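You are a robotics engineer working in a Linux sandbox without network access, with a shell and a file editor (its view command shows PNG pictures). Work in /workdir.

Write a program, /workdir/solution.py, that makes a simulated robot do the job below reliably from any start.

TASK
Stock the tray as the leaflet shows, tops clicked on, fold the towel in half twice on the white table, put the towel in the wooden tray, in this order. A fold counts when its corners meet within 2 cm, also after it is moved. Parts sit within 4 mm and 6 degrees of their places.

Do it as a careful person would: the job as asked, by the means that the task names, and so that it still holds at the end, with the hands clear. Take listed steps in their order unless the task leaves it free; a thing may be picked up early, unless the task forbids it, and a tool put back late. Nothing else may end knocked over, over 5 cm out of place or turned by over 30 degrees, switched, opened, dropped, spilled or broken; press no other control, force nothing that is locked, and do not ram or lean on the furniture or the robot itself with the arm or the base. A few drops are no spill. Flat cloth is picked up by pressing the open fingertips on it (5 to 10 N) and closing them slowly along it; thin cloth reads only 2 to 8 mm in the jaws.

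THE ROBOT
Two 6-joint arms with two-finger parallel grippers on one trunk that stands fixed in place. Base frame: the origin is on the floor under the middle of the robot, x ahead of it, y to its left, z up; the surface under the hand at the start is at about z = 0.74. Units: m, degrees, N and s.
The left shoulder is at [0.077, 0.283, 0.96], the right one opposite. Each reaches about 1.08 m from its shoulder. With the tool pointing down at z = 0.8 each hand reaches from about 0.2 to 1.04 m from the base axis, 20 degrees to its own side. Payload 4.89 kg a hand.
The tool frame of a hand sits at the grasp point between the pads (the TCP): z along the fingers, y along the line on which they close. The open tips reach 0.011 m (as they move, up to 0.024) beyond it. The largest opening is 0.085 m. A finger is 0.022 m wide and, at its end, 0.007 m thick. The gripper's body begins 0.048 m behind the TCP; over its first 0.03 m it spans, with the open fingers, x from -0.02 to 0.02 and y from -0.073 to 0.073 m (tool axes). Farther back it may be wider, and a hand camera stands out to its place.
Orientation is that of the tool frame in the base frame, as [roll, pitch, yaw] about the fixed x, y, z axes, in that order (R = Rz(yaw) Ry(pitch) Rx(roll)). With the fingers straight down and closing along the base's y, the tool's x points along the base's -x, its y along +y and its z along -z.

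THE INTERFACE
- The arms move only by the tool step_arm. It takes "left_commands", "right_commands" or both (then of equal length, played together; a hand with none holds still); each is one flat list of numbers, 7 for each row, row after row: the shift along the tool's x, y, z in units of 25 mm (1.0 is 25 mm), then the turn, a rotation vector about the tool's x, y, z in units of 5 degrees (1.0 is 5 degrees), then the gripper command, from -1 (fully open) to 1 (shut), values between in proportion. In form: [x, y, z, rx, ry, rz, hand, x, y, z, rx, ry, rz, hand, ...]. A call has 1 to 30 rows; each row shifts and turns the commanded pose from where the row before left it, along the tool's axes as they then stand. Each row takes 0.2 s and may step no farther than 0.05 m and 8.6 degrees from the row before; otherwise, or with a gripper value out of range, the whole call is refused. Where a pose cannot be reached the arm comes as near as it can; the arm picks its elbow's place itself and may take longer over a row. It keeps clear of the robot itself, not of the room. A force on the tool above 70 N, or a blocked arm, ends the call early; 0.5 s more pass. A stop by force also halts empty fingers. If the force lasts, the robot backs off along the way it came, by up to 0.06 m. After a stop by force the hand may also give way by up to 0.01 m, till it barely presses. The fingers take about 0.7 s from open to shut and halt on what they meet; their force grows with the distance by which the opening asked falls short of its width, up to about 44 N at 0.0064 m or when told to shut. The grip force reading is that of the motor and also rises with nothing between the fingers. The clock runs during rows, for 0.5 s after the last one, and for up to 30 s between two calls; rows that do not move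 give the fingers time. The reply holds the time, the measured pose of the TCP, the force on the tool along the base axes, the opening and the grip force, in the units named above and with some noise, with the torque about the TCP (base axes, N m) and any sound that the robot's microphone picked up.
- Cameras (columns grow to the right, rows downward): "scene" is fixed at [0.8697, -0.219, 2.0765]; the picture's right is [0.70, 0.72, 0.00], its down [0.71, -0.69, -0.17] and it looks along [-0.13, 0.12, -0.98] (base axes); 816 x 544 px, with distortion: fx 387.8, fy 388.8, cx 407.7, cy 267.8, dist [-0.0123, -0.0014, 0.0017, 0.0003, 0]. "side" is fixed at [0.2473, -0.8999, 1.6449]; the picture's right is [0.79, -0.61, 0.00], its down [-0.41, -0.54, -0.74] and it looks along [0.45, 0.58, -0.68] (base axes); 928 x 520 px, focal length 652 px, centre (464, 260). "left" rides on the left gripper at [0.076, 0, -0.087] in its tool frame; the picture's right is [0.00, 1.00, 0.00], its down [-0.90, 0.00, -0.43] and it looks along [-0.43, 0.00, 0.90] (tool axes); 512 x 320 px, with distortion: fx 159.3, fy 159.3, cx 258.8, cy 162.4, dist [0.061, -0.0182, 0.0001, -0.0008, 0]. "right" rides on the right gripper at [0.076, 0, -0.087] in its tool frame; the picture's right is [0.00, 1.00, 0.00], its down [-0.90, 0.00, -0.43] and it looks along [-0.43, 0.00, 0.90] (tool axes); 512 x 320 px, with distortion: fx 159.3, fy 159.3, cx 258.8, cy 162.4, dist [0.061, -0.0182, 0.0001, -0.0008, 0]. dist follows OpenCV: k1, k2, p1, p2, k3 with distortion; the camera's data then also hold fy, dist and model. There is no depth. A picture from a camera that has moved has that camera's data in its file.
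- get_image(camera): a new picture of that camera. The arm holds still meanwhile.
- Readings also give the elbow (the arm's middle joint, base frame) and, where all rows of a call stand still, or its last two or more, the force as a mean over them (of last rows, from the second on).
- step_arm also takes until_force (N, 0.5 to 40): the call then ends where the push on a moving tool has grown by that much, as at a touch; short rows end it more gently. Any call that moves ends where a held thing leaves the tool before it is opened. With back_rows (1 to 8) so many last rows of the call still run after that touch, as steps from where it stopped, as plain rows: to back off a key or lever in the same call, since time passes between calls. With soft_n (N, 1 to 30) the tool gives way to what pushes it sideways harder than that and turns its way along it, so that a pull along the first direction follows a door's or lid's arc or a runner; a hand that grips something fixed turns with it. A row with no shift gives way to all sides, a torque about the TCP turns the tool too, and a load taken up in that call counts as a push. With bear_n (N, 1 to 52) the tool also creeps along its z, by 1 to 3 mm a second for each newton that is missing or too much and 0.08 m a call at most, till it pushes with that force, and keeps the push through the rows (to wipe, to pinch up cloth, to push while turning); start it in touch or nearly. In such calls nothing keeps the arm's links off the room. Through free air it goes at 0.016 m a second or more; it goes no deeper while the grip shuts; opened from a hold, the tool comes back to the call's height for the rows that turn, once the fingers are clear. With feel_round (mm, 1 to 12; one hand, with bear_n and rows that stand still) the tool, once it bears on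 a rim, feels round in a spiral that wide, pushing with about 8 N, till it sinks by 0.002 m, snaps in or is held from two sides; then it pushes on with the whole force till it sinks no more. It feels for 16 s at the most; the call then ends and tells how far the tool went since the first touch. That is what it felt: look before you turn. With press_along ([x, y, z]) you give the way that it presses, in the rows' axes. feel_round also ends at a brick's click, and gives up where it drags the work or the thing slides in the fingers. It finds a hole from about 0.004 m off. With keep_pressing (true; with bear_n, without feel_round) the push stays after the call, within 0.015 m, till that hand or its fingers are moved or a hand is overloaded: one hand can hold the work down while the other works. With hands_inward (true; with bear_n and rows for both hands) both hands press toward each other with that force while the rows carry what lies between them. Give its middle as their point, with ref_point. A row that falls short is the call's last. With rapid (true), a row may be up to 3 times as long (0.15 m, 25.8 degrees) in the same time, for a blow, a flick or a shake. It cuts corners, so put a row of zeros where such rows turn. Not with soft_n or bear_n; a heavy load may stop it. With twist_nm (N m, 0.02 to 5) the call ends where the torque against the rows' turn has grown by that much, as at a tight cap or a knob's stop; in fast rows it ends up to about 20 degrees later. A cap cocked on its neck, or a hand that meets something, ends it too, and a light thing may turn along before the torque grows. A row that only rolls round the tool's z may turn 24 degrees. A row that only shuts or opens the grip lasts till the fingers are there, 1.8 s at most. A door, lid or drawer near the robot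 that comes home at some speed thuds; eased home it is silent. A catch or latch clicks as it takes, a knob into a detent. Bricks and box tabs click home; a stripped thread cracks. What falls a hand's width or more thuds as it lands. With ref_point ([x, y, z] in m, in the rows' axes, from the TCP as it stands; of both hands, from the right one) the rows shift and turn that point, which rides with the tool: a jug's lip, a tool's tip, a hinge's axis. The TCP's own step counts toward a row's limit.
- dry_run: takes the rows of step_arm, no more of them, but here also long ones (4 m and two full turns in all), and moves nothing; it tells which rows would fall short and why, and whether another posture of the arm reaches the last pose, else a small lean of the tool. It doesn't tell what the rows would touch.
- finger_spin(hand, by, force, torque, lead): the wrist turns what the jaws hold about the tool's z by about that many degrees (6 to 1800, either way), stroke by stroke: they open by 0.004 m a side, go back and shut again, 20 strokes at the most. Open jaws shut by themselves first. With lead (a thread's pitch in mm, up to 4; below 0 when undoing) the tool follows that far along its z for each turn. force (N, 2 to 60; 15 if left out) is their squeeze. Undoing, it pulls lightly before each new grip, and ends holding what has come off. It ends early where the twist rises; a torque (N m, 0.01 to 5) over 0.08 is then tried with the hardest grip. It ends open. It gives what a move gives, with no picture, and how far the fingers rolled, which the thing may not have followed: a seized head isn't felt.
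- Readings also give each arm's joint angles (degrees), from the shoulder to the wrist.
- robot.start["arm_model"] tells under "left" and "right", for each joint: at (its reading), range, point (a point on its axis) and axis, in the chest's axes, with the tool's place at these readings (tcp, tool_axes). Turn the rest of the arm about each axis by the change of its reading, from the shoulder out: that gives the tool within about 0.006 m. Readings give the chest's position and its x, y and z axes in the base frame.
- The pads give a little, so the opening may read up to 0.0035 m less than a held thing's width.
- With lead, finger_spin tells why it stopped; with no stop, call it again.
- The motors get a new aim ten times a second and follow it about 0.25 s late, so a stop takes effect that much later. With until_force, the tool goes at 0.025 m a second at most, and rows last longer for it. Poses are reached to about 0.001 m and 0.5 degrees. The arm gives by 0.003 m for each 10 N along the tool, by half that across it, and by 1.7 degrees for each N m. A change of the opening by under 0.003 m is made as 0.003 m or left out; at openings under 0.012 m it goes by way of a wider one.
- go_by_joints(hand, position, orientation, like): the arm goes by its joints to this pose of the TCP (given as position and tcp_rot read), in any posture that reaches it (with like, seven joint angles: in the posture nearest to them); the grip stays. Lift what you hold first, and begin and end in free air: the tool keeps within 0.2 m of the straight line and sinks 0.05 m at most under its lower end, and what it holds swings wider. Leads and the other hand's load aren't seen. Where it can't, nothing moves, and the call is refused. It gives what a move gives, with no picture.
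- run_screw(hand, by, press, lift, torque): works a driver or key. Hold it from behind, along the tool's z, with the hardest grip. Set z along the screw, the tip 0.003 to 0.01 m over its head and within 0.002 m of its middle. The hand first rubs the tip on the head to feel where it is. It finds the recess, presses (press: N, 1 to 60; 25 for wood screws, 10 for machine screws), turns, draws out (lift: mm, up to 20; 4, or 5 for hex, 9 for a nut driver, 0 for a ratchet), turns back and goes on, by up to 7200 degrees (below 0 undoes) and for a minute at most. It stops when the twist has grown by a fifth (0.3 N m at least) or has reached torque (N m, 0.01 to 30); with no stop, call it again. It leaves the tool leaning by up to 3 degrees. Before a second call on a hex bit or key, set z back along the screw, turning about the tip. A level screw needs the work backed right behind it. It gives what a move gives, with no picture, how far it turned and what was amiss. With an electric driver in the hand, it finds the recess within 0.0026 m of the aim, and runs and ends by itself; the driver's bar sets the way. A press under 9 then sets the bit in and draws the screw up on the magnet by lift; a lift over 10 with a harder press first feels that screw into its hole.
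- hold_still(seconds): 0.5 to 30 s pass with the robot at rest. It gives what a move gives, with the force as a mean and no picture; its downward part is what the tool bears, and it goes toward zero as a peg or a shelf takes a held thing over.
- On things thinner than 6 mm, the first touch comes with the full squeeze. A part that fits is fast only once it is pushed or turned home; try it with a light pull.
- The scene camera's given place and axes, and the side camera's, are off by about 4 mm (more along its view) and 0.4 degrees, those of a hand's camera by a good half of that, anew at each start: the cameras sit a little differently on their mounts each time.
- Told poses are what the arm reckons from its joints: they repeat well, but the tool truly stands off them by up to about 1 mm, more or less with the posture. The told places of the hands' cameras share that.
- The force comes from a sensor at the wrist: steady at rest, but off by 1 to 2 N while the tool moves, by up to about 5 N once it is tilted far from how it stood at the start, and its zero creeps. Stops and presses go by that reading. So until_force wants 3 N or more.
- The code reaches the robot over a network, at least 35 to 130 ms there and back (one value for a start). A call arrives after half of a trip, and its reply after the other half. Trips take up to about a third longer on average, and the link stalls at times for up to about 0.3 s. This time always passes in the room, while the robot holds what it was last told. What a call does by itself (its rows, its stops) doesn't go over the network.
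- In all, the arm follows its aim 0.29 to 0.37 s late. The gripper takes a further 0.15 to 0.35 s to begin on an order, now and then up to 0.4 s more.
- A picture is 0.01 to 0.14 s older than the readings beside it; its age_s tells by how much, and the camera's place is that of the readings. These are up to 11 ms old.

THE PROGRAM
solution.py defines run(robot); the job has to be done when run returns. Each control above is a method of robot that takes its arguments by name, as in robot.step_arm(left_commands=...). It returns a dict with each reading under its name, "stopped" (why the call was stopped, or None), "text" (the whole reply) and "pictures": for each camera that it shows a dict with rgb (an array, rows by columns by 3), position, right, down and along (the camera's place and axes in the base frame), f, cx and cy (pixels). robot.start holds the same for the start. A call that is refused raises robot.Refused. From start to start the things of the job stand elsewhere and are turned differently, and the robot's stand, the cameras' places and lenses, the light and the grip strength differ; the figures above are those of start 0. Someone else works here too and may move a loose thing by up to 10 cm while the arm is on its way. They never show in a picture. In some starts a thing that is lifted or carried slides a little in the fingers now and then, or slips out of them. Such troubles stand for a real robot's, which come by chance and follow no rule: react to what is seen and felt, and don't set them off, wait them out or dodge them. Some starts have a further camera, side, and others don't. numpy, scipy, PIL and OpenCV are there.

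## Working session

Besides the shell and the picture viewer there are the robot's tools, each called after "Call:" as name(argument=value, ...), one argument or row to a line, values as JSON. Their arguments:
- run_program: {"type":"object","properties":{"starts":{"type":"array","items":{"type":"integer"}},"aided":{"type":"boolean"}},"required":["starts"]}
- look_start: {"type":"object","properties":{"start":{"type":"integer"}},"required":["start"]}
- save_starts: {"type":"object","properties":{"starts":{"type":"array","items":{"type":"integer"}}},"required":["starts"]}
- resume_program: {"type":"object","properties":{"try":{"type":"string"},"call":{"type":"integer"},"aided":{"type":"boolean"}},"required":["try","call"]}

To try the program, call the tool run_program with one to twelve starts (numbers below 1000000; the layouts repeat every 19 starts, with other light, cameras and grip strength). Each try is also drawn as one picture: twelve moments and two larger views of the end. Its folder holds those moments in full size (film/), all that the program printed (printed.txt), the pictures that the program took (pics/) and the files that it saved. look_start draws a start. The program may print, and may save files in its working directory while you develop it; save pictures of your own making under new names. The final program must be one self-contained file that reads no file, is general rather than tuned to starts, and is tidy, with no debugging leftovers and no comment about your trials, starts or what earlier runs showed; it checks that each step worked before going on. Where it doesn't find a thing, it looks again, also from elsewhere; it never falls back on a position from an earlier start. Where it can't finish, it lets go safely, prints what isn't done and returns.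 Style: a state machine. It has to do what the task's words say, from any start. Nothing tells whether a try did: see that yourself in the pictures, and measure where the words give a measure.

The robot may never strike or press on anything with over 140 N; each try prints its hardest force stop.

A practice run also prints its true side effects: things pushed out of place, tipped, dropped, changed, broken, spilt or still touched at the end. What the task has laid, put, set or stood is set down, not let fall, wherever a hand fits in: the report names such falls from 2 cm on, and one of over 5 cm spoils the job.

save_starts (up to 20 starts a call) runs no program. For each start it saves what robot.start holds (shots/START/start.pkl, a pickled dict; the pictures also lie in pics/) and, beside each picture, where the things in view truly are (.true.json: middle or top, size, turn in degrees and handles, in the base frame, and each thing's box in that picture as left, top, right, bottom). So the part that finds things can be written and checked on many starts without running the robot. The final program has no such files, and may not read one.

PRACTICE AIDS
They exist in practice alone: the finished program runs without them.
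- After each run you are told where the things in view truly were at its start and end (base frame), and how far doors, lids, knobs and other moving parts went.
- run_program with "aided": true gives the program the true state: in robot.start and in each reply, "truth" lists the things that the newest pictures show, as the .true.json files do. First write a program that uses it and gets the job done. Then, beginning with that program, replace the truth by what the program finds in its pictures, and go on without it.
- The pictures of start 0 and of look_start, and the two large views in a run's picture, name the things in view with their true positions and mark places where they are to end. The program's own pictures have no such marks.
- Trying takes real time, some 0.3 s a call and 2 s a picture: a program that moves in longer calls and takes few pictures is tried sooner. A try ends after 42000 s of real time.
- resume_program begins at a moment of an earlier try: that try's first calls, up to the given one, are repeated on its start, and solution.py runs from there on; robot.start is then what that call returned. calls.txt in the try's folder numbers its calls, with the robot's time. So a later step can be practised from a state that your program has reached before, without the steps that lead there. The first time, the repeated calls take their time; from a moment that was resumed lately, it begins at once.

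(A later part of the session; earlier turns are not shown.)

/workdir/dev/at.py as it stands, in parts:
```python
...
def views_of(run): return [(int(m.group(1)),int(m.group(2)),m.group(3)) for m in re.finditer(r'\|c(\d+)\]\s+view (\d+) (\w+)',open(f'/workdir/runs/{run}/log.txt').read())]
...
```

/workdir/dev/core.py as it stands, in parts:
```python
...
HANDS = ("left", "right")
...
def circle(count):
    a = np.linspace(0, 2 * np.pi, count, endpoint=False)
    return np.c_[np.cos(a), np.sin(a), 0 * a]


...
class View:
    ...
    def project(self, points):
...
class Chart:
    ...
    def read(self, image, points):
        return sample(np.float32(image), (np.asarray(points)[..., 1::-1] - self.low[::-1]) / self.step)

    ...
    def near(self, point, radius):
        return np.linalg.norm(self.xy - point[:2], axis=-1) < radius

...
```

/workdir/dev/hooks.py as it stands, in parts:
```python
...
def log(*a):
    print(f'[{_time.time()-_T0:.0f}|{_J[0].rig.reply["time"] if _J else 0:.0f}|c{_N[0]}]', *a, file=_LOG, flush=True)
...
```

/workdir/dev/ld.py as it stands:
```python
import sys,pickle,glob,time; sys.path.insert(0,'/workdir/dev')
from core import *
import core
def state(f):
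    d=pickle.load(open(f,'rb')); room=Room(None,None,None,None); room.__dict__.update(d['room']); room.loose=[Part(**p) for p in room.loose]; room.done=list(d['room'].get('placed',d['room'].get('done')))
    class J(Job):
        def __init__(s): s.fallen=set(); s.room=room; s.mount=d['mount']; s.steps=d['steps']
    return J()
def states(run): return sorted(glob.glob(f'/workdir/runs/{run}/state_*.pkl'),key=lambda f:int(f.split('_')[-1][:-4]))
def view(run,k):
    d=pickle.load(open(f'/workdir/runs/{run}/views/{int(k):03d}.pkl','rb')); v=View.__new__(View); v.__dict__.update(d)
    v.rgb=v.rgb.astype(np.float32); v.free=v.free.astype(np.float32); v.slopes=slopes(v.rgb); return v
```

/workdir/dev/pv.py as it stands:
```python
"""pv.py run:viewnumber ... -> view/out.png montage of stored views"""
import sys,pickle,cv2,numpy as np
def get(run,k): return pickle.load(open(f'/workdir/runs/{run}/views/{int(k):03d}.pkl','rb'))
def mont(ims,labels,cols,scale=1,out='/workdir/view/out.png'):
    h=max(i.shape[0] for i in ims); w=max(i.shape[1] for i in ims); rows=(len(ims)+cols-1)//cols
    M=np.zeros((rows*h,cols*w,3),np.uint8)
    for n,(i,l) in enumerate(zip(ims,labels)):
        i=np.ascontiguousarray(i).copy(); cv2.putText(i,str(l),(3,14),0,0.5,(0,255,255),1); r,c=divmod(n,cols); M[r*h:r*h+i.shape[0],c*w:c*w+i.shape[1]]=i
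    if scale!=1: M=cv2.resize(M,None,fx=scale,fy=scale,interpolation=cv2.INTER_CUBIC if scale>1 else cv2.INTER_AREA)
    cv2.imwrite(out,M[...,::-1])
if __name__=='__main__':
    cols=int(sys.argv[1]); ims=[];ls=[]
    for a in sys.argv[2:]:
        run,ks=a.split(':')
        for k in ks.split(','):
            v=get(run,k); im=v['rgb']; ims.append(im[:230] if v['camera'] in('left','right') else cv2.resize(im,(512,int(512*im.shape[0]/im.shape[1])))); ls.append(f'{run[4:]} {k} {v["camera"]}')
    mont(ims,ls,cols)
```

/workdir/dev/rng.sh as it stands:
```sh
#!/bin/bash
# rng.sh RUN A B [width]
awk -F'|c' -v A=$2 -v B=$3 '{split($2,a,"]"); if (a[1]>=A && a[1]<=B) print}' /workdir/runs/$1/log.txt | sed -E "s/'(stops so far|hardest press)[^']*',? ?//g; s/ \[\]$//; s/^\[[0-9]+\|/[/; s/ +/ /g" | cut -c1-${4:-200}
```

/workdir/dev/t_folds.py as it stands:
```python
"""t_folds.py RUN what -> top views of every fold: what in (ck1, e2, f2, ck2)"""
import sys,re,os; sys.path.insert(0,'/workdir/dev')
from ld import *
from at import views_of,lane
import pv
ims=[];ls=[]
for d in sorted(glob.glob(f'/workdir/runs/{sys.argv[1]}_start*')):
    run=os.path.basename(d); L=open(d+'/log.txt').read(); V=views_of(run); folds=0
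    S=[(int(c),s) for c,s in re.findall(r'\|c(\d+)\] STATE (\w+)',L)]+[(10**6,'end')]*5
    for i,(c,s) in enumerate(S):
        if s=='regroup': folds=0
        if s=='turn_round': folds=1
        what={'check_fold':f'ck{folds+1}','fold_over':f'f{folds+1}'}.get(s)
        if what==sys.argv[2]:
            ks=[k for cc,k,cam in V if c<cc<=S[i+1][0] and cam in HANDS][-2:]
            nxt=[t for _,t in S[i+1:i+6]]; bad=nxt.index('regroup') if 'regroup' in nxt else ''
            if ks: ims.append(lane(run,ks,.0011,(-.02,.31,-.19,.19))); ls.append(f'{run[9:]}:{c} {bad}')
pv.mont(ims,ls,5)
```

```bash
cd /workdir; for a in "028_start61 723 831" "028_start64 386 494" "028_start70 464 572" "028_start73 576 695"; do echo == $a; dev/rng.sh $a 170 | grep "TRUE\|STATE\|stacked 135\|uppermost 135" | sed -E 's/^\[[0-9]+\|//' | awk '/STATE/{printf " -> %s\n",$3; next} /TRUE/{printf "%s",$0; next} {print "      "$0}' ; done
```

```text
== 028_start61 723 831
c723] TRUE [[176,79,150],[188,-157,114],[57,-187,5],[55,103,1]] L:c0[12, -13, 14] R:c1[17, 16, -8] -> leave_flat
c727] TRUE [[256,90,15],[209,-142,46],[60,-185,5],[61,106,1]] -> take_edge
c744] TRUE [[172,130,15],[122,-129,25],[-13,-139,31],[-13,133,30]] L:c3[19, -1, -32] R:c2[22, 0, -33] -> lay_out
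c751] TRUE [[0,145,-115],[-23,-134,-109],[284,-144,38],[286,142,38]] L:c3[19, 0, -31] R:c2[21, 0, -34] -> fold_over
c760] TRUE [[66,139,1],[77,-143,13],[70,-150,19],[66,136,3]] -> check_fold
      c763] uppermost 135 [501, 205, 744] [8, 15] flaw 0 c3 err [0, 2, 1]
 -> turn_round
c768] TRUE [[327,109,1],[44,98,13],[36,107,18],[324,110,3]] -> take_edge
      c771] stacked 135 [465, 178, 744] [17, 42] flaw 1.0 c2 err [-6, 4, -14]
c785] TRUE [[274,110,2],[0,94,17],[-6,103,26],[271,110,3]] L:c1[15, 0, -12] R:c1[-177, 1, 40] -> lay_out
c792] TRUE [[22,102,3],[284,94,21],[286,104,32],[21,101,1]] L:c1[14, 0, -11] R:c1[-181, 3, 40] -> fold_over
      c797] stacked 135 [458, 173, 744] [33, 57] flaw 0.2 c0 err [2, 4, 1]
c801] TRUE [[22,102,2],[39,91,12],[33,102,18],[22,101,1]] -> check_fold
      c804] uppermost 135 [464, 175, 747] [17, 42] flaw 2 c0 err [7, 6, 5]
 -> take_edge
      c807] stacked 135 [456, 174, 747] [17, 50] flaw 0.0 c0 err [-1, 5, 5]
c821] TRUE [[-13,104,31],[0,92,18],[-7,105,28],[-12,103,29]] L:c1[10, 0, -11] R:c1[-176, 1, 38] -> stow
c827] TRUE [[70,-280,25],[90,-290,20],[80,-276,28],[69,-280,24]] -> check_tray
      c831] uppermost 135 [510, -205, 754] [17, 42] flaw 0 c2 err [-4, 3, -9]
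 -> finish
== 028_start64 386 494
c386] TRUE [[208,-126,110],[192,47,155],[69,181,3],[27,-101,18]] L:c1[-11, -11, 12] R:c0[9, 0, -1] -> leave_flat
c390] TRUE [[232,-147,57],[252,38,16],[68,176,3],[38,-108,17]] -> take_edge
c407] TRUE [[182,-151,56],[179,32,19],[-9,129,28],[-10,-151,28]] L:c2[24, 1, -30] R:c3[24, 0, -30] -> lay_out
c414] TRUE [[1,-172,-113],[0,106,-129],[285,136,32],[284,-158,35]] L:c2[24, 0, -26] R:c3[24, 0, -30] -> fold_over
c423] TRUE [[75,-169,1],[59,117,1],[56,118,7],[82,-168,13]] -> check_fold
      c426] uppermost 135 [646, 138, 744] [39, 15] flaw 0 c1 err [1, 3, 3]
 -> turn_round
c431] TRUE [[33,113,1],[322,111,1],[322,113,10],[34,106,13]] -> take_edge
      c434] stacked 135 [615, 132, 744] [20, 58] flaw 0.0 c0 err [-4, 1, 3]
c448] TRUE [[-11,108,28],[269,107,1],[269,110,7],[-1,93,20]] L:c3[14, 1, -15] R:c3[-180, -2, 37] -> lay_out
c455] TRUE [[282,109,36],[28,109,10],[26,114,1],[284,94,23]] L:c3[14, 1, -14] R:c3[-181, 0, 38] -> fold_over
      c460] stacked 135 [611, 132, 744] [37, 40] flaw 0.0 c2 err [-1, 0, 3]
c464] TRUE [[28,112,6],[27,111,5],[26,114,1],[45,99,18]] -> check_fold
      c467] uppermost 135 [616, 135, 747] [20, 58] flaw 0 c0 err [2, 5, 1]
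 -> take_edge
      c470] stacked 135 [611, 133, 747] [25, 13] flaw 10.4 c0 err [-3, 3, 1]
c484] TRUE [[-11,105,32],[-11,103,30],[-11,105,28],[2,91,18]] L:c3[12, 2, -10] R:c3[-176, -1, 40] -> stow
c490] TRUE [[73,-278,31],[71,-281,31],[66,-278,27],[94,-290,31]] -> check_tray
      c494] uppermost 135 [657, -257, 754] [20, 58] flaw 0 c0 err [3, 1, -1]
 -> regroup
 -> gather
== 028_start70 464 572
c464] TRUE [[48,138,1],[78,-152,12],[191,-65,162],[199,173,132]] L:c3[19, 0, -29] R:c2[-12, 14, 6] -> leave_flat
c468] TRUE [[66,151,1],[79,-142,11],[266,-84,37],[279,155,13]] -> take_edge
c485] TRUE [[-11,142,30],[0,-127,17],[172,-96,37],[185,154,15]] L:c0[24, 0, -32] R:c1[20, 0, -13] -> lay_out
c492] TRUE [[285,147,37],[286,-129,17],[0,-135,-115],[-13,148,-114]] L:c0[24, 0, -32] R:c1[20, -1, -10] -> fold_over
c501] TRUE [[66,152,3],[76,-128,15],[61,-137,1],[68,153,1]] -> check_fold
      c504] uppermost 135 [552, 174, 744] [8, 30] flaw 0 c0 err [1, 2, 1]
 -> turn_round
c509] TRUE [[324,113,3],[42,95,15],[33,109,1],[324,112,1]] -> take_edge
      c512] stacked 135 [516, 132, 744] [33, 40] flaw 7.6 c2 err [-2, 3, 3]
c526] TRUE [[265,114,3],[-6,86,24],[-12,103,29],[266,112,1]] L:c1[7, 1, -20] R:c1[-171, 0, 28] -> lay_out
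c533] TRUE [[34,121,1],[285,89,31],[283,106,39],[28,110,3]] L:c1[8, 1, -20] R:c1[-176, -1, 28] -> fold_over
      c538] stacked 135 [519, 147, 744] [26, 59] flaw 34.8 c0 err [-8, 0, 3]
c542] TRUE [[42,128,1],[43,109,18],[37,120,4],[35,117,3]] -> check_fold
      c545] uppermost 135 [519, 144, 747] [33, 40] flaw 50 c2 err [-3, 4, 3]
 -> take_edge
      c548] stacked 135 [516, 143, 747] [33, 42] flaw 27.6 c2 err [-6, 3, 3]
c562] TRUE [[-5,115,19],[0,96,22],[-7,107,28],[-8,104,27]] L:c1[16, 1, -16] R:c1[-181, -3, 38] -> stow
c568] TRUE [[80,-273,21],[83,-284,36],[72,-277,24],[71,-279,22]] -> check_tray
      c572] uppermost 135 [557, -248, 754] [33, 40] flaw 12 c0 err [-8, 4, -6]
 -> regroup
 -> gather
== 028_start73 576 695
c576] TRUE [[13,111,1],[78,-176,9],[171,-88,154],[204,175,128]] L:c3[12, 0, -23] R:c2[14, 17, 10] -> leave_flat
c580] TRUE [[14,113,1],[79,-174,9],[246,-89,35],[241,152,39]] -> take_edge
c606] TRUE [[-17,138,35],[-13,-134,33],[179,-106,42],[222,170,7]] L:c0[29, 0, -32] R:c1[27, -1, -28] -> lay_out
c613] TRUE [[285,146,44],[287,-141,39],[6,-139,-113],[2,146,-112]] L:c0[28, 0, -32] R:c1[28, 0, -26] -> fold_over
c622] TRUE [[56,153,2],[55,-137,11],[56,-140,1],[55,152,1]] -> check_fold
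      c625] uppermost 135 [492, 270, 744] [8, 30] flaw 0 c0 err [1, 0, 2]
 -> turn_round
c630] TRUE [[325,110,2],[34,107,11],[30,106,1],[323,113,1]] -> take_edge
      c633] stacked 135 [466, 225, 744] [32, 41] flaw 0.0 c2 err [1, 2, 3]
c648] TRUE [[272,110,2],[4,90,17],[-10,105,30],[270,113,1]] L:c1[14, 2, -9] R:c1[-172, -3, 42] -> lay_out
c655] TRUE [[24,107,1],[286,94,16],[283,104,37],[24,104,3]] L:c1[17, 2, -8] R:c1[-179, -2, 44] -> fold_over
      c660] stacked 135 [457, 224, 744] [18, 58] flaw 0.0 c0 err [-2, 0, 3]
c664] TRUE [[24,107,1],[39,96,18],[24,105,4],[24,105,3]] -> check_fold
      c667] uppermost 135 [463, 226, 747] [32, 41] flaw 14 c2 err [4, 4, 3]
 -> take_edge
      c670] stacked 135 [459, 225, 747] [32, 44] flaw 4.0 c2 err [0, 3, 3]
c685] TRUE [[-10,106,29],[3,95,20],[-9,104,32],[-10,103,31]] L:c1[18, 3, -13] R:c1[-176, -3, 41] -> stow
c691] TRUE [[65,-277,7],[87,-285,24],[70,-276,12],[65,-278,9]] -> check_tray
      c695] uppermost 135 [510, -157, 754] [32, 41] flaw 0 c2 err [5, 2, 2]
 -> regroup
 -> gather
```

```bash
cd /workdir; cat > dev/t_zoom.py <<'E'
"""t_zoom.py cols half run:call:corner ... -> raw crop round a true corner in the view taken at that call"""
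import sys,re; sys.path.insert(0,'/workdir/dev')
from ld import *
from at import views_of
import pv
ims=[];ls=[];H=int(sys.argv[2])
for a in sys.argv[3:]:
    run,c,k=a.split(':'); V=views_of(run); c=int(c); k=int(k)
    n=[n for cc,n,cam in V if cc>=c and cam in HANDS][0]; v=view(run,n)
    t=[t for t in (v.truth or []) if t['name']=='towel'][0]; C=np.array(t['own_corners']); q=v.project(C)
    S=270/(2*H); M=np.float32([[S,0,135-S*q[k][0]],[0,S,135-S*q[k][1]]])
    im=cv2.warpAffine(v.rgb.astype(np.uint8),M,(270,270),flags=cv2.INTER_CUBIC)
    for i,p in enumerate(q):
        p=tuple(int(x) for x in M@np.r_[p,1]); cv2.circle(im,p,2,(0,160,0) if i==k else (0,0,255),1)
    ims.append(im); ls.append(f'{run[9:]} c{c} z{(C[k][2]-.74)*1000:.0f}')
pv.mont(ims,ls,int(sys.argv[1]))
E
python dev/t_zoom.py 4 40 028_start73:624:1 028_start73:632:1 028_start73:656:1 028_start73:666:1 028_start73:669:1 028_start73:695:1 028_start64:425:3 028_start64:456:3 028_start64:466:3 028_start64:494:3 028_start70:504:1 028_start70:511:1
```

```text
(no output)
```

View /workdir/view/out.png

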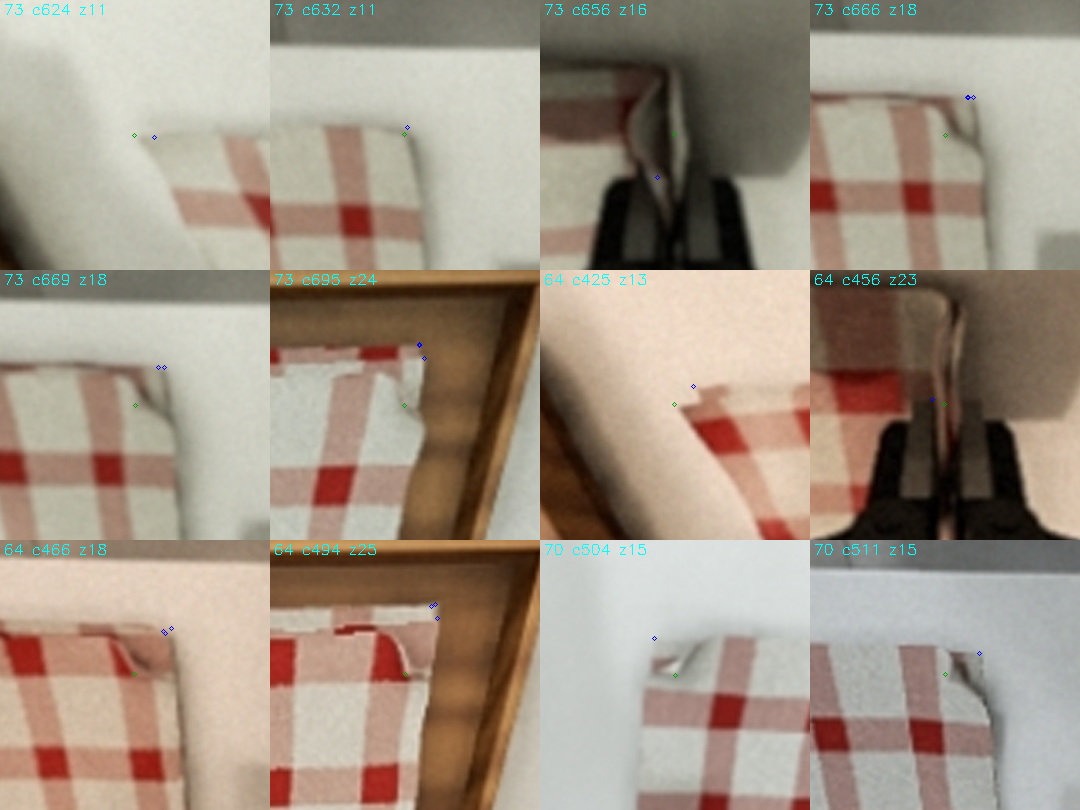

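```bash
cd /workdir; cat > dev/t_flip.py <<'E'
import sys,re,glob; import numpy as np
for f in sorted(glob.glob(f'runs/{sys.argv[1]}_start*')):
    L=open(f+'/log.txt').read(); folds=0
    ms=list(re.finditer(r"(?:TRUE (\[\[\S+\]\])([^\n]*)\n)?(?:[^\n]*VARIANT[^\n]*\n)?\[\d+\|\d+\|c(\d+)\] STATE (\w+)",L))
    for i,m in enumerate(ms):
        st=m.group(4)
        if st=='turn_round': folds=1
        if st=='regroup': folds=0
        if st=='take_edge' and m.group(1) and not folds:
            c=np.array(eval(m.group(1))); near=np.argsort(c[:,0])[:2]; near=near[np.argsort(-c[near,1])]
            b=L[m.end():ms[i+1].start() if i+1<len(ms) else None]
            fl=re.findall(r'corner \d+ .*flaw (\S+)',b)[:2]
            out=f'{f[9:]}:{m.group(3)} '+' '.join(f'c{k} z{c[k,2]} f{x}' for k,x in zip(near,fl))+f' gap {np.linalg.norm((c[near[0]]-c[near[1]])[:2]):.0f}'
            for n in ms[i+1:i+4]:
                if n.group(4)=='lay_out': out+=' >'+(n.group(2) or '').replace(', ',',')
                elif n.group(4)=='check_fold': out+=' fold '+n.group(1)
                elif n.group(4) in('take_edge','regroup','leave_flat'): out+=' '+n.group(4); break
            print(out)
E
python dev/t_flip.py 028; python dev/t_folds.py 028 ck1
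```

```text
start57:380 c2 z5 f0 c3 z9 f0 gap 294 > L:c2[29,0,-30] R:c3[25,0,-33] fold [[69,-158,4],[63,132,1],[57,127,22],[68,-154,10]]
start57:515 c0 z1 f0 c1 z1 f0 gap 294 take_edge
start57:535 c0 z-17 f37 c1 z5 f0 gap 288 take_edge
start57:555 c0 z12 f20 c1 z0 f86 gap 278 take_edge
start57:575 c0 z-39 f95 c1 z4 f633 gap 237 regroup
start57:750 c1 z1 f0 c0 z1 f0 gap 295 > L:c1[27,-5,-17] R:c0[32,6,-28] fold [[64,-148,3],[59,142,2],[57,141,1],[67,-152,2]]
start58:368 c1 z1 f0 c0 z1 f0 gap 293 > L:c1[18,0,-22] R:c0[29,8,-33] fold [[70,-160,2],[60,133,2],[58,130,1],[74,-160,1]]
start58:550 c2 z1 f0 c3 z3 f0 gap 294 > L:c2[24,0,-32] R:c3[15,0,-34] fold [[69,-147,1],[56,138,1],[51,130,34],[69,-150,10]]
start58:721 c0 z7 f0 c1 z5 f0 gap 293 > L:c0[26,0,-31] R:c1[14,0,-7] fold [[84,143,6],[86,-137,16],[73,-143,1],[74,144,5]]
start58:865 c2 z4 f0 c3 z1 f0 gap 296 > L:c2[27,0,-33] R:c3[4,0,-17]
start59:424 c3 z1 finf c2 z1 f0 gap 290 > L:c0[1,1,6] R:c2[28,3,-30] leave_flat
start59:460 c0 z5 f0 c1 z7 f0 gap 293 regroup
start59:574 c0 z7 f0 c1 z17 f0 gap 291 > L:c0[26,0,-32] R:c1[28,0,-24] fold [[51,143,5],[62,-147,11],[57,-141,1],[54,149,1]]
start60:463 c3 z1 f0 c2 z1 f0 gap 289 > L:c3[23,-1,-22] R:c2[25,0,-30] fold [[49,132,1],[62,-156,2],[65,-156,4],[51,134,2]]
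start60:649 c3 z1 f0 c2 z1 f0 gap 294 > L:c3[21,-1,-27] R:c2[27,8,-31] fold [[80,146,5],[68,-143,1],[65,-145,2],[81,148,7]]
start61:456 c0 z1 f0 c1 z6 f0 gap 295 > L:c0[21,0,-37] R:c1[20,0,-34] fold [[65,141,3],[71,-147,7],[70,-147,1],[67,147,1]]
start61:727 c3 z1 f0 c2 z5 f0 gap 291 > L:c3[19,-1,-32] R:c2[22,0,-33] fold [[66,139,1],[77,-143,13],[70,-150,19],[66,136,3]]
start62:352 c0 z1 f114 c1 z3 f0 gap 283 > L:c0[11,0,-24] R:c1[20,0,-34] leave_flat
start62:388 c3 z1 f0 c2 z1 f0 gap 290 > L:c3[18,0,-28] R:c2[25,0,-27] fold [[73,143,1],[73,-150,2],[75,-149,4],[74,133,3]]
start62:564 c1 z1 f0 c0 z1 f0 gap 291 > L:c1[-5,0,-3] R:c0[29,-5,-32] regroup
start62:645 c1 z1 f0 c0 z7 f0 gap 291 > L:c1[-4,0,-18] R:c0[26,-2,-30] fold [[31,-112,21],[59,148,3],[57,152,1],[52,-136,11]]
start62:779 c3 z1 f3 c2 z3 f0 gap 293 take_edge
start62:805 c3 z-12 f22 c2 z4 f18 gap 285 take_edge
start62:824 c3 z32 f778 c2 z-4 f0 gap 255 regroup
start63:360 c1 z1 f0 c0 z1 f0 gap 292 > L:c1[12,0,-11] R:c0[21,0,-38] fold [[64,-176,2],[39,114,2],[38,112,1],[68,-176,1]]
start63:657 c1 z1 f0 c0 z1 f0 gap 293 > L:c1[13,0,-29] R:c0[26,0,-33] fold [[61,-149,2],[72,137,3],[67,138,1],[65,-155,1]]
start64:390 c2 z3 f0 c3 z17 f29 gap 286 > L:c2[24,1,-30] R:c3[24,0,-30] fold [[75,-169,1],[59,117,1],[56,118,7],[82,-168,13]]
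start64:734 c1 z1 f21 c0 z4 f0 gap 290 > L:c1[18,0,-35] R:c0[24,0,-30] fold [[39,-117,17],[58,157,3],[58,156,1],[59,-121,15]]
start65:401 c1 z8 f0 c0 z4 f0 gap 294 take_edge
start65:422 c1 z2 f1340 c0 z-6 f61 gap 235 regroup
start65:499 c3 z1 finf c2 z1 finf gap 295 regroup
start65:571 c0 z1 f0 c1 z1 f0 gap 292 > L:c0[37,-4,-19] R:c1[26,0,-28] fold [[32,116,16],[58,-162,1],[67,-161,1],[56,130,1]]
start65:677 c3 z1 f0 c2 z1 f0 gap 285 > L:c3[21,0,-35] R:c2[29,0,-24] fold [[67,153,1],[65,-139,1],[58,-127,9],[66,154,2]]
start66:406 c2 z1 f0 c3 z1 f22 gap 251 > L:c2[29,-2,-34] R:c3[18,16,-28] leave_flat
start66:442 c1 z1 f0 c0 z2 f0 gap 290 > L:c1[1,0,-34] R:c0[20,0,-43] fold [[21,-131,32],[41,142,1],[49,149,1],[31,-146,1]]
start66:553 c0 z1 f0 c1 z6 f0 gap 295 > L:c0[24,-1,-38] R:c1[23,0,-30] fold [[65,136,1],[84,-151,6],[84,-151,1],[71,135,1]]
start66:759 c0 z1 f0 c1 z7 f0 gap 255 take_edge
start66:785 c0 z-17 f39 c1 z6 f68 gap 253 regroup
start66:857 c1 z1 f0 c0 z1 f0 gap 295 > L:c1[19,0,-34] R:c0[28,-5,-30] fold [[67,-137,6],[67,152,1],[70,154,1],[66,-134,1]]
start70:468 c0 z1 f0 c1 z11 f0 gap 293 > L:c0[24,0,-32] R:c1[20,0,-13] fold [[66,152,3],[76,-128,15],[61,-137,1],[68,153,1]]
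start70:639 c0 z1 f0 c1 z13 f0 gap 288 > L:c0[21,0,-37] R:c1[13,0,-11] fold [[83,138,2],[77,-140,14],[69,-146,1],[85,144,1]]
start70:842 c2 z1 f0 c3 z3 f0 gap 296 > L:c2[23,0,-36] R:c3[11,-10,18] fold [[54,-142,8],[58,145,1],[56,140,12],[87,-127,28]]
start73:580 c0 z1 f0 c1 z9 f0 gap 294 > L:c0[29,0,-32] R:c1[27,-1,-28] fold [[56,153,2],[55,-137,11],[56,-140,1],[55,152,1]]
start73:843 c0 z1 f0 c1 z14 f8 gap 285 > L:c0[33,1,-15] R:c1[2,-4,14] fold [[33,117,2],[106,-130,17],[47,-156,1],[53,134,1]]
```

View /workdir/view/out.png

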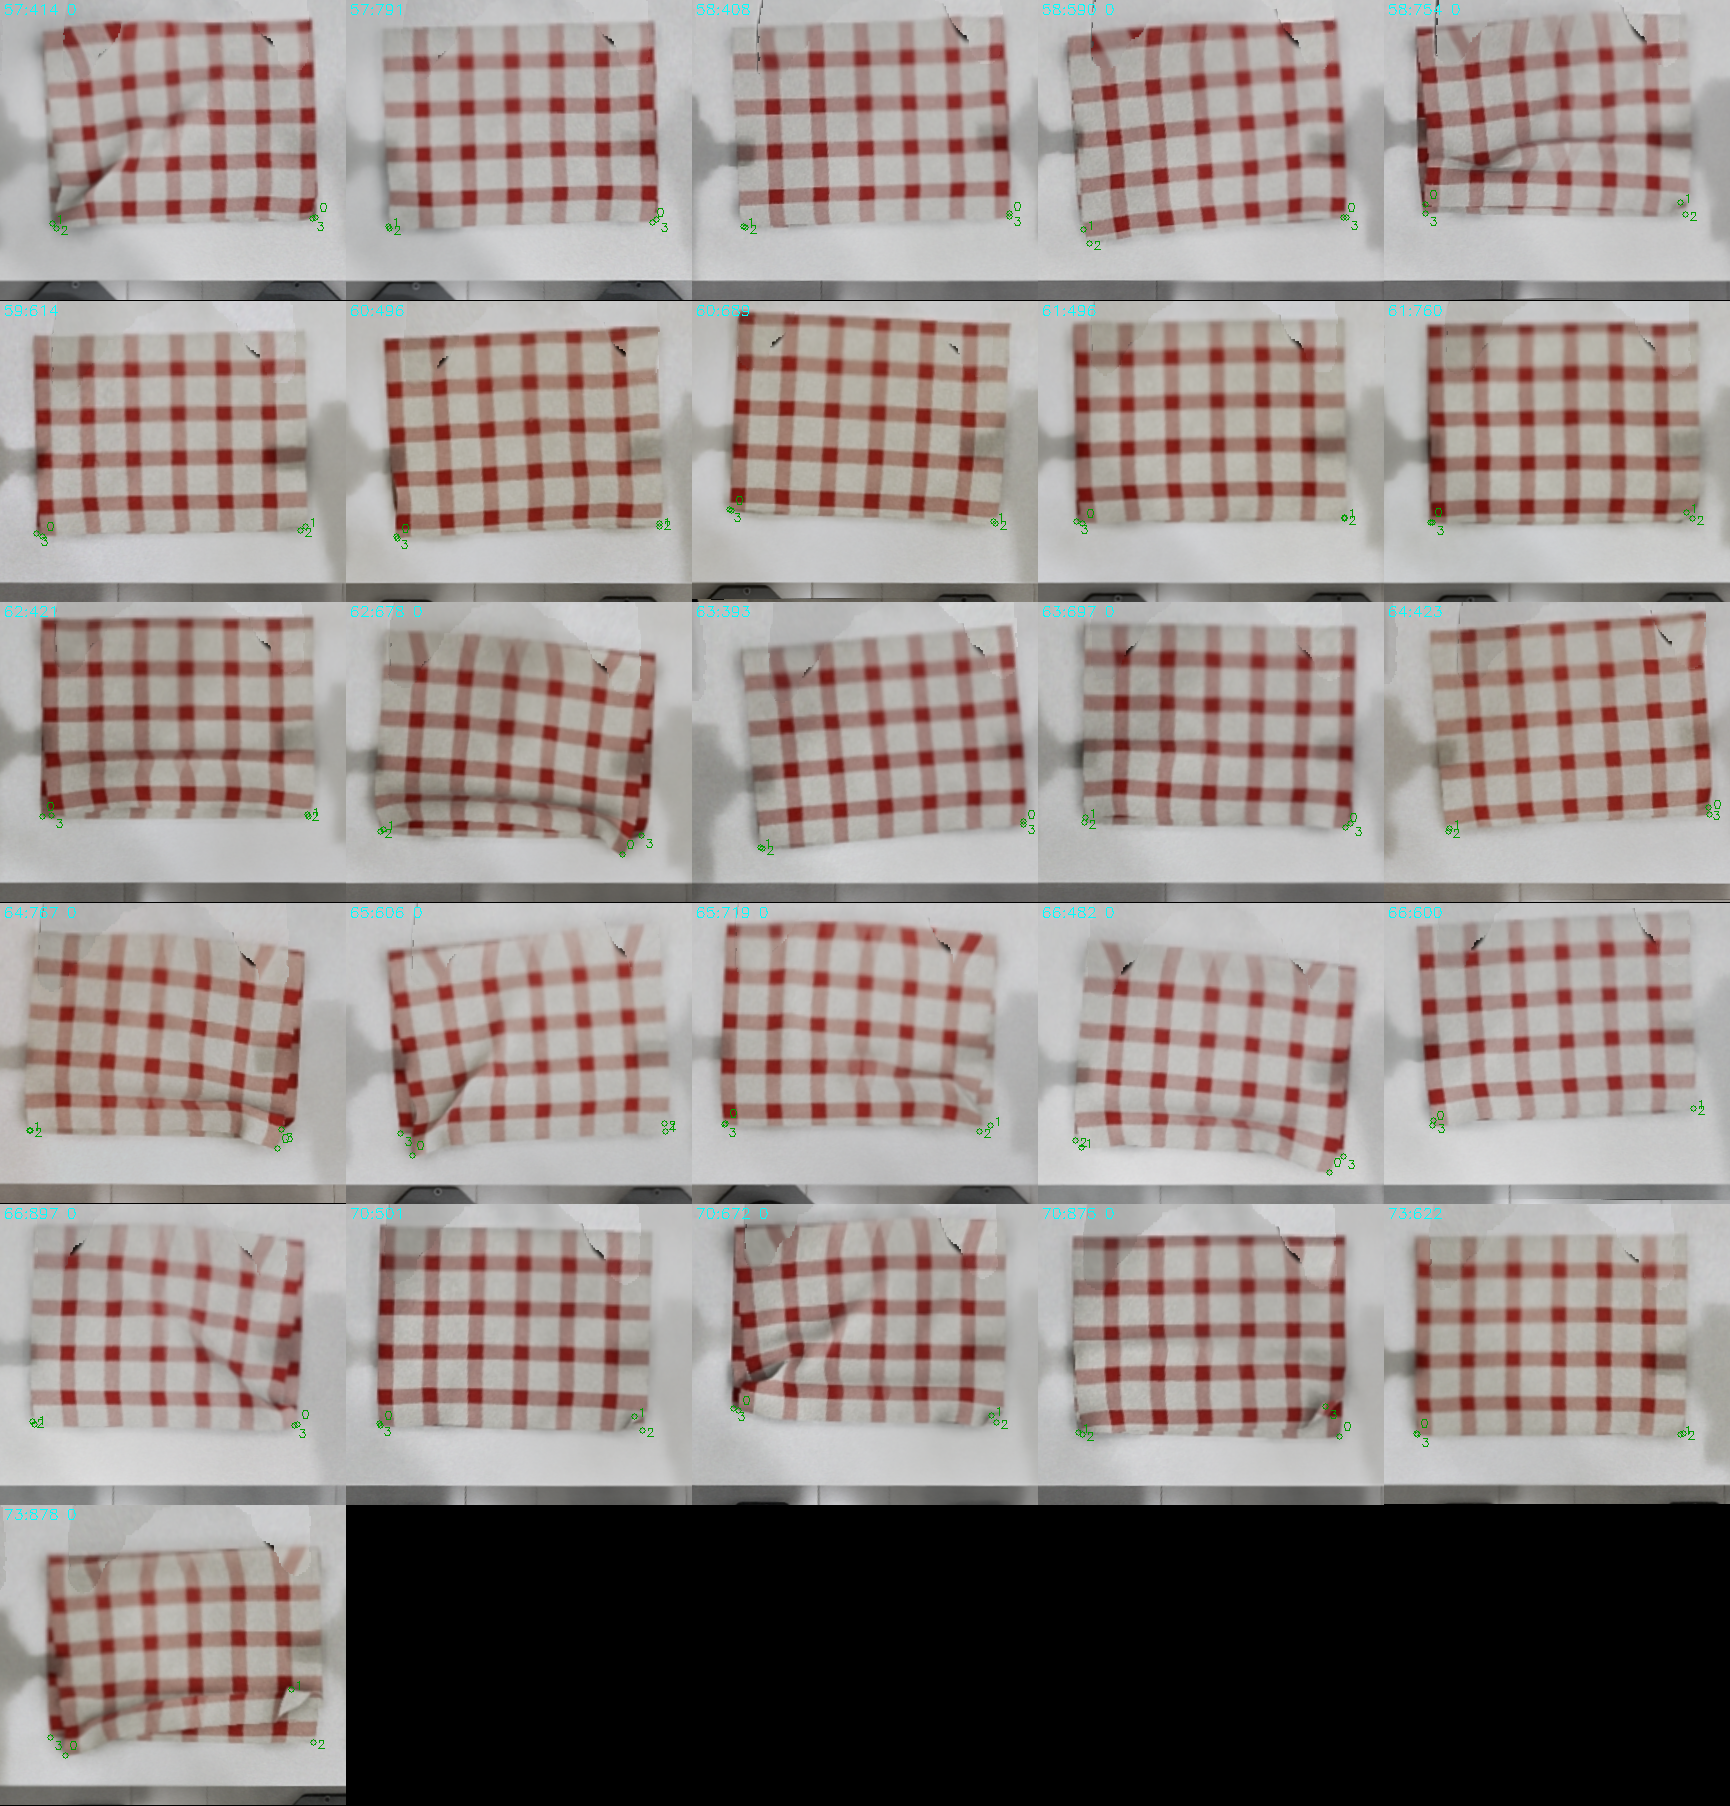

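```bash
cd /workdir; ls; wc -l dev/src/*; ls runs | tail -30
```

```text
dev
log.txt
pics
runs
shots
solution.py
start0
view
   265 dev/src/a_geometry.py
   281 dev/src/b_vision.py
   217 dev/src/c_parts.py
   211 dev/src/d_room.py
   138 dev/src/e_worker.py
   140 dev/src/f_cloth.py
   200 dev/src/g_clothworker.py
   310 dev/src/h_stock.py
   279 dev/src/i_towel.py
    40 dev/src/z_main.py
  2081 total
026_start44
026_start45
026_start46
026_start47
026_start48
026_start49
027_start39
027_start42
027_start43
027_start44
027_start46
027_start50
027_start51
027_start52
027_start53
027_start54
027_start55
027_start56
028_start57
028_start58
028_start59
028_start60
028_start61
028_start62
028_start63
028_start64
028_start65
028_start66
028_start70
028_start73
```

```bash
cd /workdir; cat dev/src/g_clothworker.py
```

```text
# ---------------------------------------------------------------- handling the towel

OUTWARD = {"left": 135, "right": 225}
HANG_Z = {"left": 1.58, "right": 1.53}
SCOOPED = (0.005, 0.011)    # where the lower fingertips are as the jaws shut on an edge: ahead of the table's edge, and above it
DRAPED = 0.285      # how far from the table's edge the hands are when they have drawn the towel over it


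def level_grip(swing, camera):
    """Fingers ahead, swung to the left by swing, one over the other; camera: 1 if it is on their left, else -1."""
    return turn(UP, swing) @ np.c_[camera * LEFT, camera * UP, AHEAD]


def upright_grip(yaw, lean):
    """The grip that has the fingers down, with this yaw and leaning to the left, when it is dipped by 90 degrees."""
    return turn(LEFT, -90) @ turn(AHEAD, lean) @ tool(yaw)


TIP_GRIPS = {hand: upright_grip(-50 * SIDE[hand], -12 * SIDE[hand]) for hand in HANDS}


def tipped(point, R, opening=0.0):
    """The pose in which the tip of the lower finger is at the point."""
    return point + R[:, 1] * np.sign(R[2, 1]) * opening / 2 - R[:, 2] * tip_reach(opening), R


def reaching(hand, point, swing, back=0.0, pitch=77):
    """The pose with nearly level fingers that stands back from a point."""
    R = tool(azimuth(hand, point) + (swing - 10) * SIDE[hand], pitch)
    return point - back * R[:, 2], R


class ClothWorker(Worker):
    """The moves that the towel needs. They are made in the free lane between the tray and the holder."""

    def __init__(self, robot):
        super().__init__(robot)
        self.grips, self.lines, self.lag, self.skew, self.dip, self.pinches = {}, {}, {}, 0.0, 50, 0

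    def spot(self, ahead, across=0.0, height=0.0):
        """A point given from the middle of the lane at the table's front edge."""
        room = self.room
        middle = room.tray[1] + TRAY[1] / 2 + 0.24
        return np.array([room.table[0] - TABLE[0] / 2 + ahead, middle + across, TABLE_Z + height])

    def holds(self, hand):
        return self.rig.opening[hand] == 0 and self.rig.width(hand) > (0.0012 if hand in self.rig.emptied else 0.0003)

    def tip(self, hand):
        p, R = self.rig.pose(hand)
        return p + R[:, 2] * tip_reach(0)

    def both(self, *stages, **options):
        """Moves the hands together through stages, each a pose for every moving hand."""
        return self.rig.move({hand: [stage[hand] for stage in stages] for hand in stages[0]}, **options)

    def carry(self, *stages, **options):
        stopped = self.both(*stages, **options)
        if stopped or not all(self.holds(hand) for hand in stages[0]):
            raise Trouble(f"the towel got away on its way ({stopped})")

    def lifted(self, hands, z):
        return {hand: raised(self.rig.pose(hand), max(z - self.rig.pose(hand)[0][2], 0)) for hand in hands}

    def cloths(self, points, reach=0.2):
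        """Looks straight down on the towel round a point with each hand."""
        aside = max(0.34 - apart(*points.values()), 0) / 2 if len(points) > 1 else 0.0
        self.both(self.lifted(points, 0.86),
                  {hand: leaning(hand, at(p + [CAMERA[0], aside * SIDE[hand], 0], 0.94), 0) for hand, p in points.items()}, rest=1)
        return {hand: Cloth(self.view(hand), p, reach) for hand, p in points.items()}

    def pinch(self, hand, point, yaw, opening, top):
        """Presses the open fingertips on cloth that lies no higher than top, and closes them along it."""
        rig = self.rig
        _, R = leaning(hand, at(point, TABLE_Z + 0.08), yaw, level=True)
        pose = at(point, TABLE_Z + 0.011 * abs(R[2, 0])) - R[:, 2] * tip_reach(opening), R
        self.both(self.lifted([hand], 0.86), {hand: raised(pose, top + 0.04)}, {hand: raised(pose, top)}, openings={hand: opening}, rest=1)
        rig.go(hand, raised(pose, -0.004), pace=0.08, until_force=4)
        rig.play({hand: [rig.pose(hand)] * 11}, {hand: np.r_[opening, np.linspace(opening, 0, 8), 0, 0]}, bear_n=7, press_along=(-R[2]).tolist())
        return self.holds(hand)

    def pinch_up(self):
        """Pinches the towel, wherever and however it lies. Returns the hand that has it."""
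        room = self.room
        self.travel(OPEN, **{hand: self.safe(hand, self.spot(0.2, 0.22 * SIDE[hand], 0.3)) for hand in HANDS})
        chart = Chart(room.table - TABLE / 2, room.table + TABLE / 2, 0.004)
        mask = towel_mask(chart, [self.view(camera) for camera in (*HANDS, "scene")], TABLE_Z + 0.02)
        for part in room.loose:
            mask &= ~chart.near(part.middle(), 0.04)
        depth = cv2.distanceTransform(np.pad(np.uint8(mask), 1), cv2.DIST_L2, 3)[1:-1, 1:-1] * chart.step
        self.pinches += 1
        for (level, xy), twist in product(chart.peaks(depth, 12, 0.03), ((-50, 0, 50)[self.pinches % 3], 0)):
            for hand in sorted(HANDS, key=lambda hand: -SIDE[hand] * (xy[1] - self.spot(0, -0.17)[1])):
                yaw, opening = azimuth(hand, xy) + twist, 0.07 if twist and level > 0.045 else 0.05
                poses = [leaning(hand, at(xy, z), yaw, level=True) for z in (0.89, TRAY_TOP + 0.03)]
                if level > 0.02 and room.clearance(hand, poses, hand_spheres(opening), towel=False) > 0.005:
                    self.travel(**{hand: poses[0], OTHER[hand]: PARKED[OTHER[hand]]})
                    if not self.pinch(hand, xy, yaw, opening, 0.06):
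                        raise Trouble("the towel did not come up in the jaws")
                    return hand
        raise Trouble("no place is seen at which the towel can be taken")

    def lay_heap(self, hand, point):
        """Lets the towel that hangs from a hand sink onto this point, and lets go of it."""
        high = leaning(hand, at(point, 1.33))
        self.rig.go(hand, within(hand, self.lifted([hand], 1.33)[hand]), high, pace=0.4, rest=4)
        self.rig.go(hand, leaning(hand, at(point, 0.85)), pace=0.35)
        self.rig.grip(hand, 0.05)
        self.rig.shift(hand, 0.06 * UP)

    def press_on(self, points, yaw=0):
        """Sets shut fingertips on the cloth at these points."""
        poses = {hand: tipped(p, turn(UP, yaw) @ turn(AHEAD, -12 * SIDE[hand]) @ tool()) for hand, p in points.items()}
        self.both(self.lifted(points, 0.83), *({hand: raised(pose, z) for hand, pose in poses.items()} for z in (0.05, 0.012)),
                  openings=dict.fromkeys(points, 0.0), rest=1)
        self.both({hand: raised(pose, -0.01) for hand, pose in poses.items()}, pace=0.06, until_force=3)
        self.rig.play({hand: [self.rig.pose(hand)] * 5 for hand in points}, bear_n=4)

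    def slide(self, points, goals):
        """Slides the towel so that its near corners go from points to goals."""
        self.press_on({hand: p + [0.055, -0.035 * SIDE[hand], 0] for hand, p in points.items()})
        self.both({hand: (self.rig.pose(hand)[0] + at(goals[hand] - p, 0), self.rig.pose(hand)[1]) for hand, p in points.items()},
                  pace=0.25, bear_n=4, rest=1)

    def bring_out(self, points, overhangs, find):
        """Slides the near corners so far over the table's edge. Returns where find(cloth, hand) then sees them."""
        for _ in range(4):
            goals = {hand: self.spot(-overhangs[hand], apart(*points.values()) / 2 * SIDE[hand], p[2] - TABLE_Z) for hand, p in points.items()}
            self.slide(points, goals)
            points = {hand: find(cloth, hand) for hand, cloth in self.cloths(goals).items()}
            ahead, across, _ = np.array([points[hand] - goals[hand] for hand in HANDS]).T
            if np.abs(ahead).max() < 0.004 and abs(across.mean()) < 0.02:
                return points
        raise Trouble("the towel does not slide to the table's edge")

    def stage(self, ahead, height, dip, opening=0.0, foot=0.0):
        """The poses with the lower fingertips at this place, each hand on its line with its grip, dipped as far as it can be.

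        The lines are skewed like the towel, and a hand may lag along the cloth, which runs down to foot."""
        T, pivot = turn(UP, self.skew), at([self.spot(DRAPED)[0], np.mean(list(self.lines.values()))], TABLE_Z)
        back = -unit([max(ahead, 0) - foot, 0, height])
        points = {hand: pivot + T @ ([ahead - DRAPED, y - pivot[1], height] + self.lag.get(hand, 0) * back) for hand, y in self.lines.items()}
        options = [{hand: tipped(points[hand], T @ turn(LEFT, dip + change) @ grip, opening) for hand, grip in self.grips.items()}
                   for change in sorted(range(-45, 25, 3), key=abs)]
        return next((poses for poses in options if all(posture(hand, pose, 32, 159) for hand, pose in poses.items())), options[0])

    def approach(self, lines):
        """Chooses the flattest grips with which the hands get under the table's edge on these lines. Returns the stages that lead there."""
        self.lines, self.lag, self.skew = lines, {}, 0.0
        for self.dip, swing in product((50, 54, 58, 62), (15, 8, 0) if lines["left"] - lines["right"] > 0.2 else (15,)):
            self.grips = {hand: level_grip(-swing * SIDE[hand], SIDE[hand]) for hand in HANDS}
            stages = [self.lifted(HANDS, 0.86)] + [self.stage(ahead, height, self.dip + more, OPEN)
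                                                   for ahead, height, more in ((-0.04, 0.07, 10), (-0.04, 0, 0), (-0.036, -0.033, 0))]
            if self.rig.reaches(stages):
                return stages
        raise Trouble("the table's edge is out of reach")

    def scoop(self, lines):
        """Takes cloth that stands over the table's edge by its faces, from below. Returns whether each hand has it."""
        stages, face = self.approach(lines), -0.005

        def stage(ahead, height, opening=OPEN):
            return self.stage(ahead, height, self.dip, opening)

        if self.both(*stages[:3], openings=dict.fromkeys(HANDS, OPEN), rest=1) or self.both(stages[3], stage(face - 0.008, -0.033), pace=0.3):
            raise Trouble("the hands did not get under the table's edge")
        if self.both(stage(face, -0.033), pace=0.05, until_force=4):
            face -= 0.006
            self.both(stage(face, -0.033))
        self.both(stage(face, 0.007), stage(*SCOOPED), pace=0.15)
        widths = np.r_[np.linspace(OPEN, 0, 8)[1:], 0, 0]
        self.rig.play({hand: [stage(*SCOOPED, w)[hand] for w in (OPEN, *widths[:-1])] for hand in HANDS}, dict.fromkeys(HANDS, widths))
        return all(self.holds(hand) for hand in HANDS)

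    def let_slide(self, away):
        """Raises the upper fingers and draws the lower ones from under the cloth."""
        rig, widths = self.rig, np.array([0.01, 0.02, 0.03, 0.03])
        rig.play({hand: [tipped(self.tip(hand), rig.pose(hand)[1], w) for w in (0, *widths[:-1])] for hand in HANDS}, dict.fromkeys(HANDS, widths))
        self.both({hand: (rig.pose(hand)[0] + away, rig.pose(hand)[1]) for hand in HANDS}, pace=0.25)

    def stretch(self, most):
        """Draws the hands apart till the cloth between them is just straight. Returns how far apart they are then."""
        rig = self.rig

        def spread(gap):
            more = (gap - apart(self.tip("left"), self.tip("right"))) / 2
            return {hand: (rig.pose(hand)[0] + more * SIDE[hand] * LEFT, rig.pose(hand)[1]) for hand in HANDS}

        self.both(spread(most), pace=0.08, until_force=3)
        self.carry(spread(apart(self.tip("left"), self.tip("right")) - 0.004), pace=0.1)
        self.lines = {hand: self.tip(hand)[1] for hand in HANDS}
        return self.lines["left"] - self.lines["right"]

    def drape(self, hang, height):
        """Lowers the hanging towel before the table's edge and draws it over the edge, till the hands are far out at this height."""
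        self.carry(self.stage(-0.035, hang + 0.06, 90), pace=0.4, rest=3)
        self.carry(self.stage(-0.035, 0.18, 90), self.stage(0.07, 0.14, 90), self.stage(0.2, height + 0.03, 90), self.stage(DRAPED, height, 90),
                   pace=0.33, rest=1)
```

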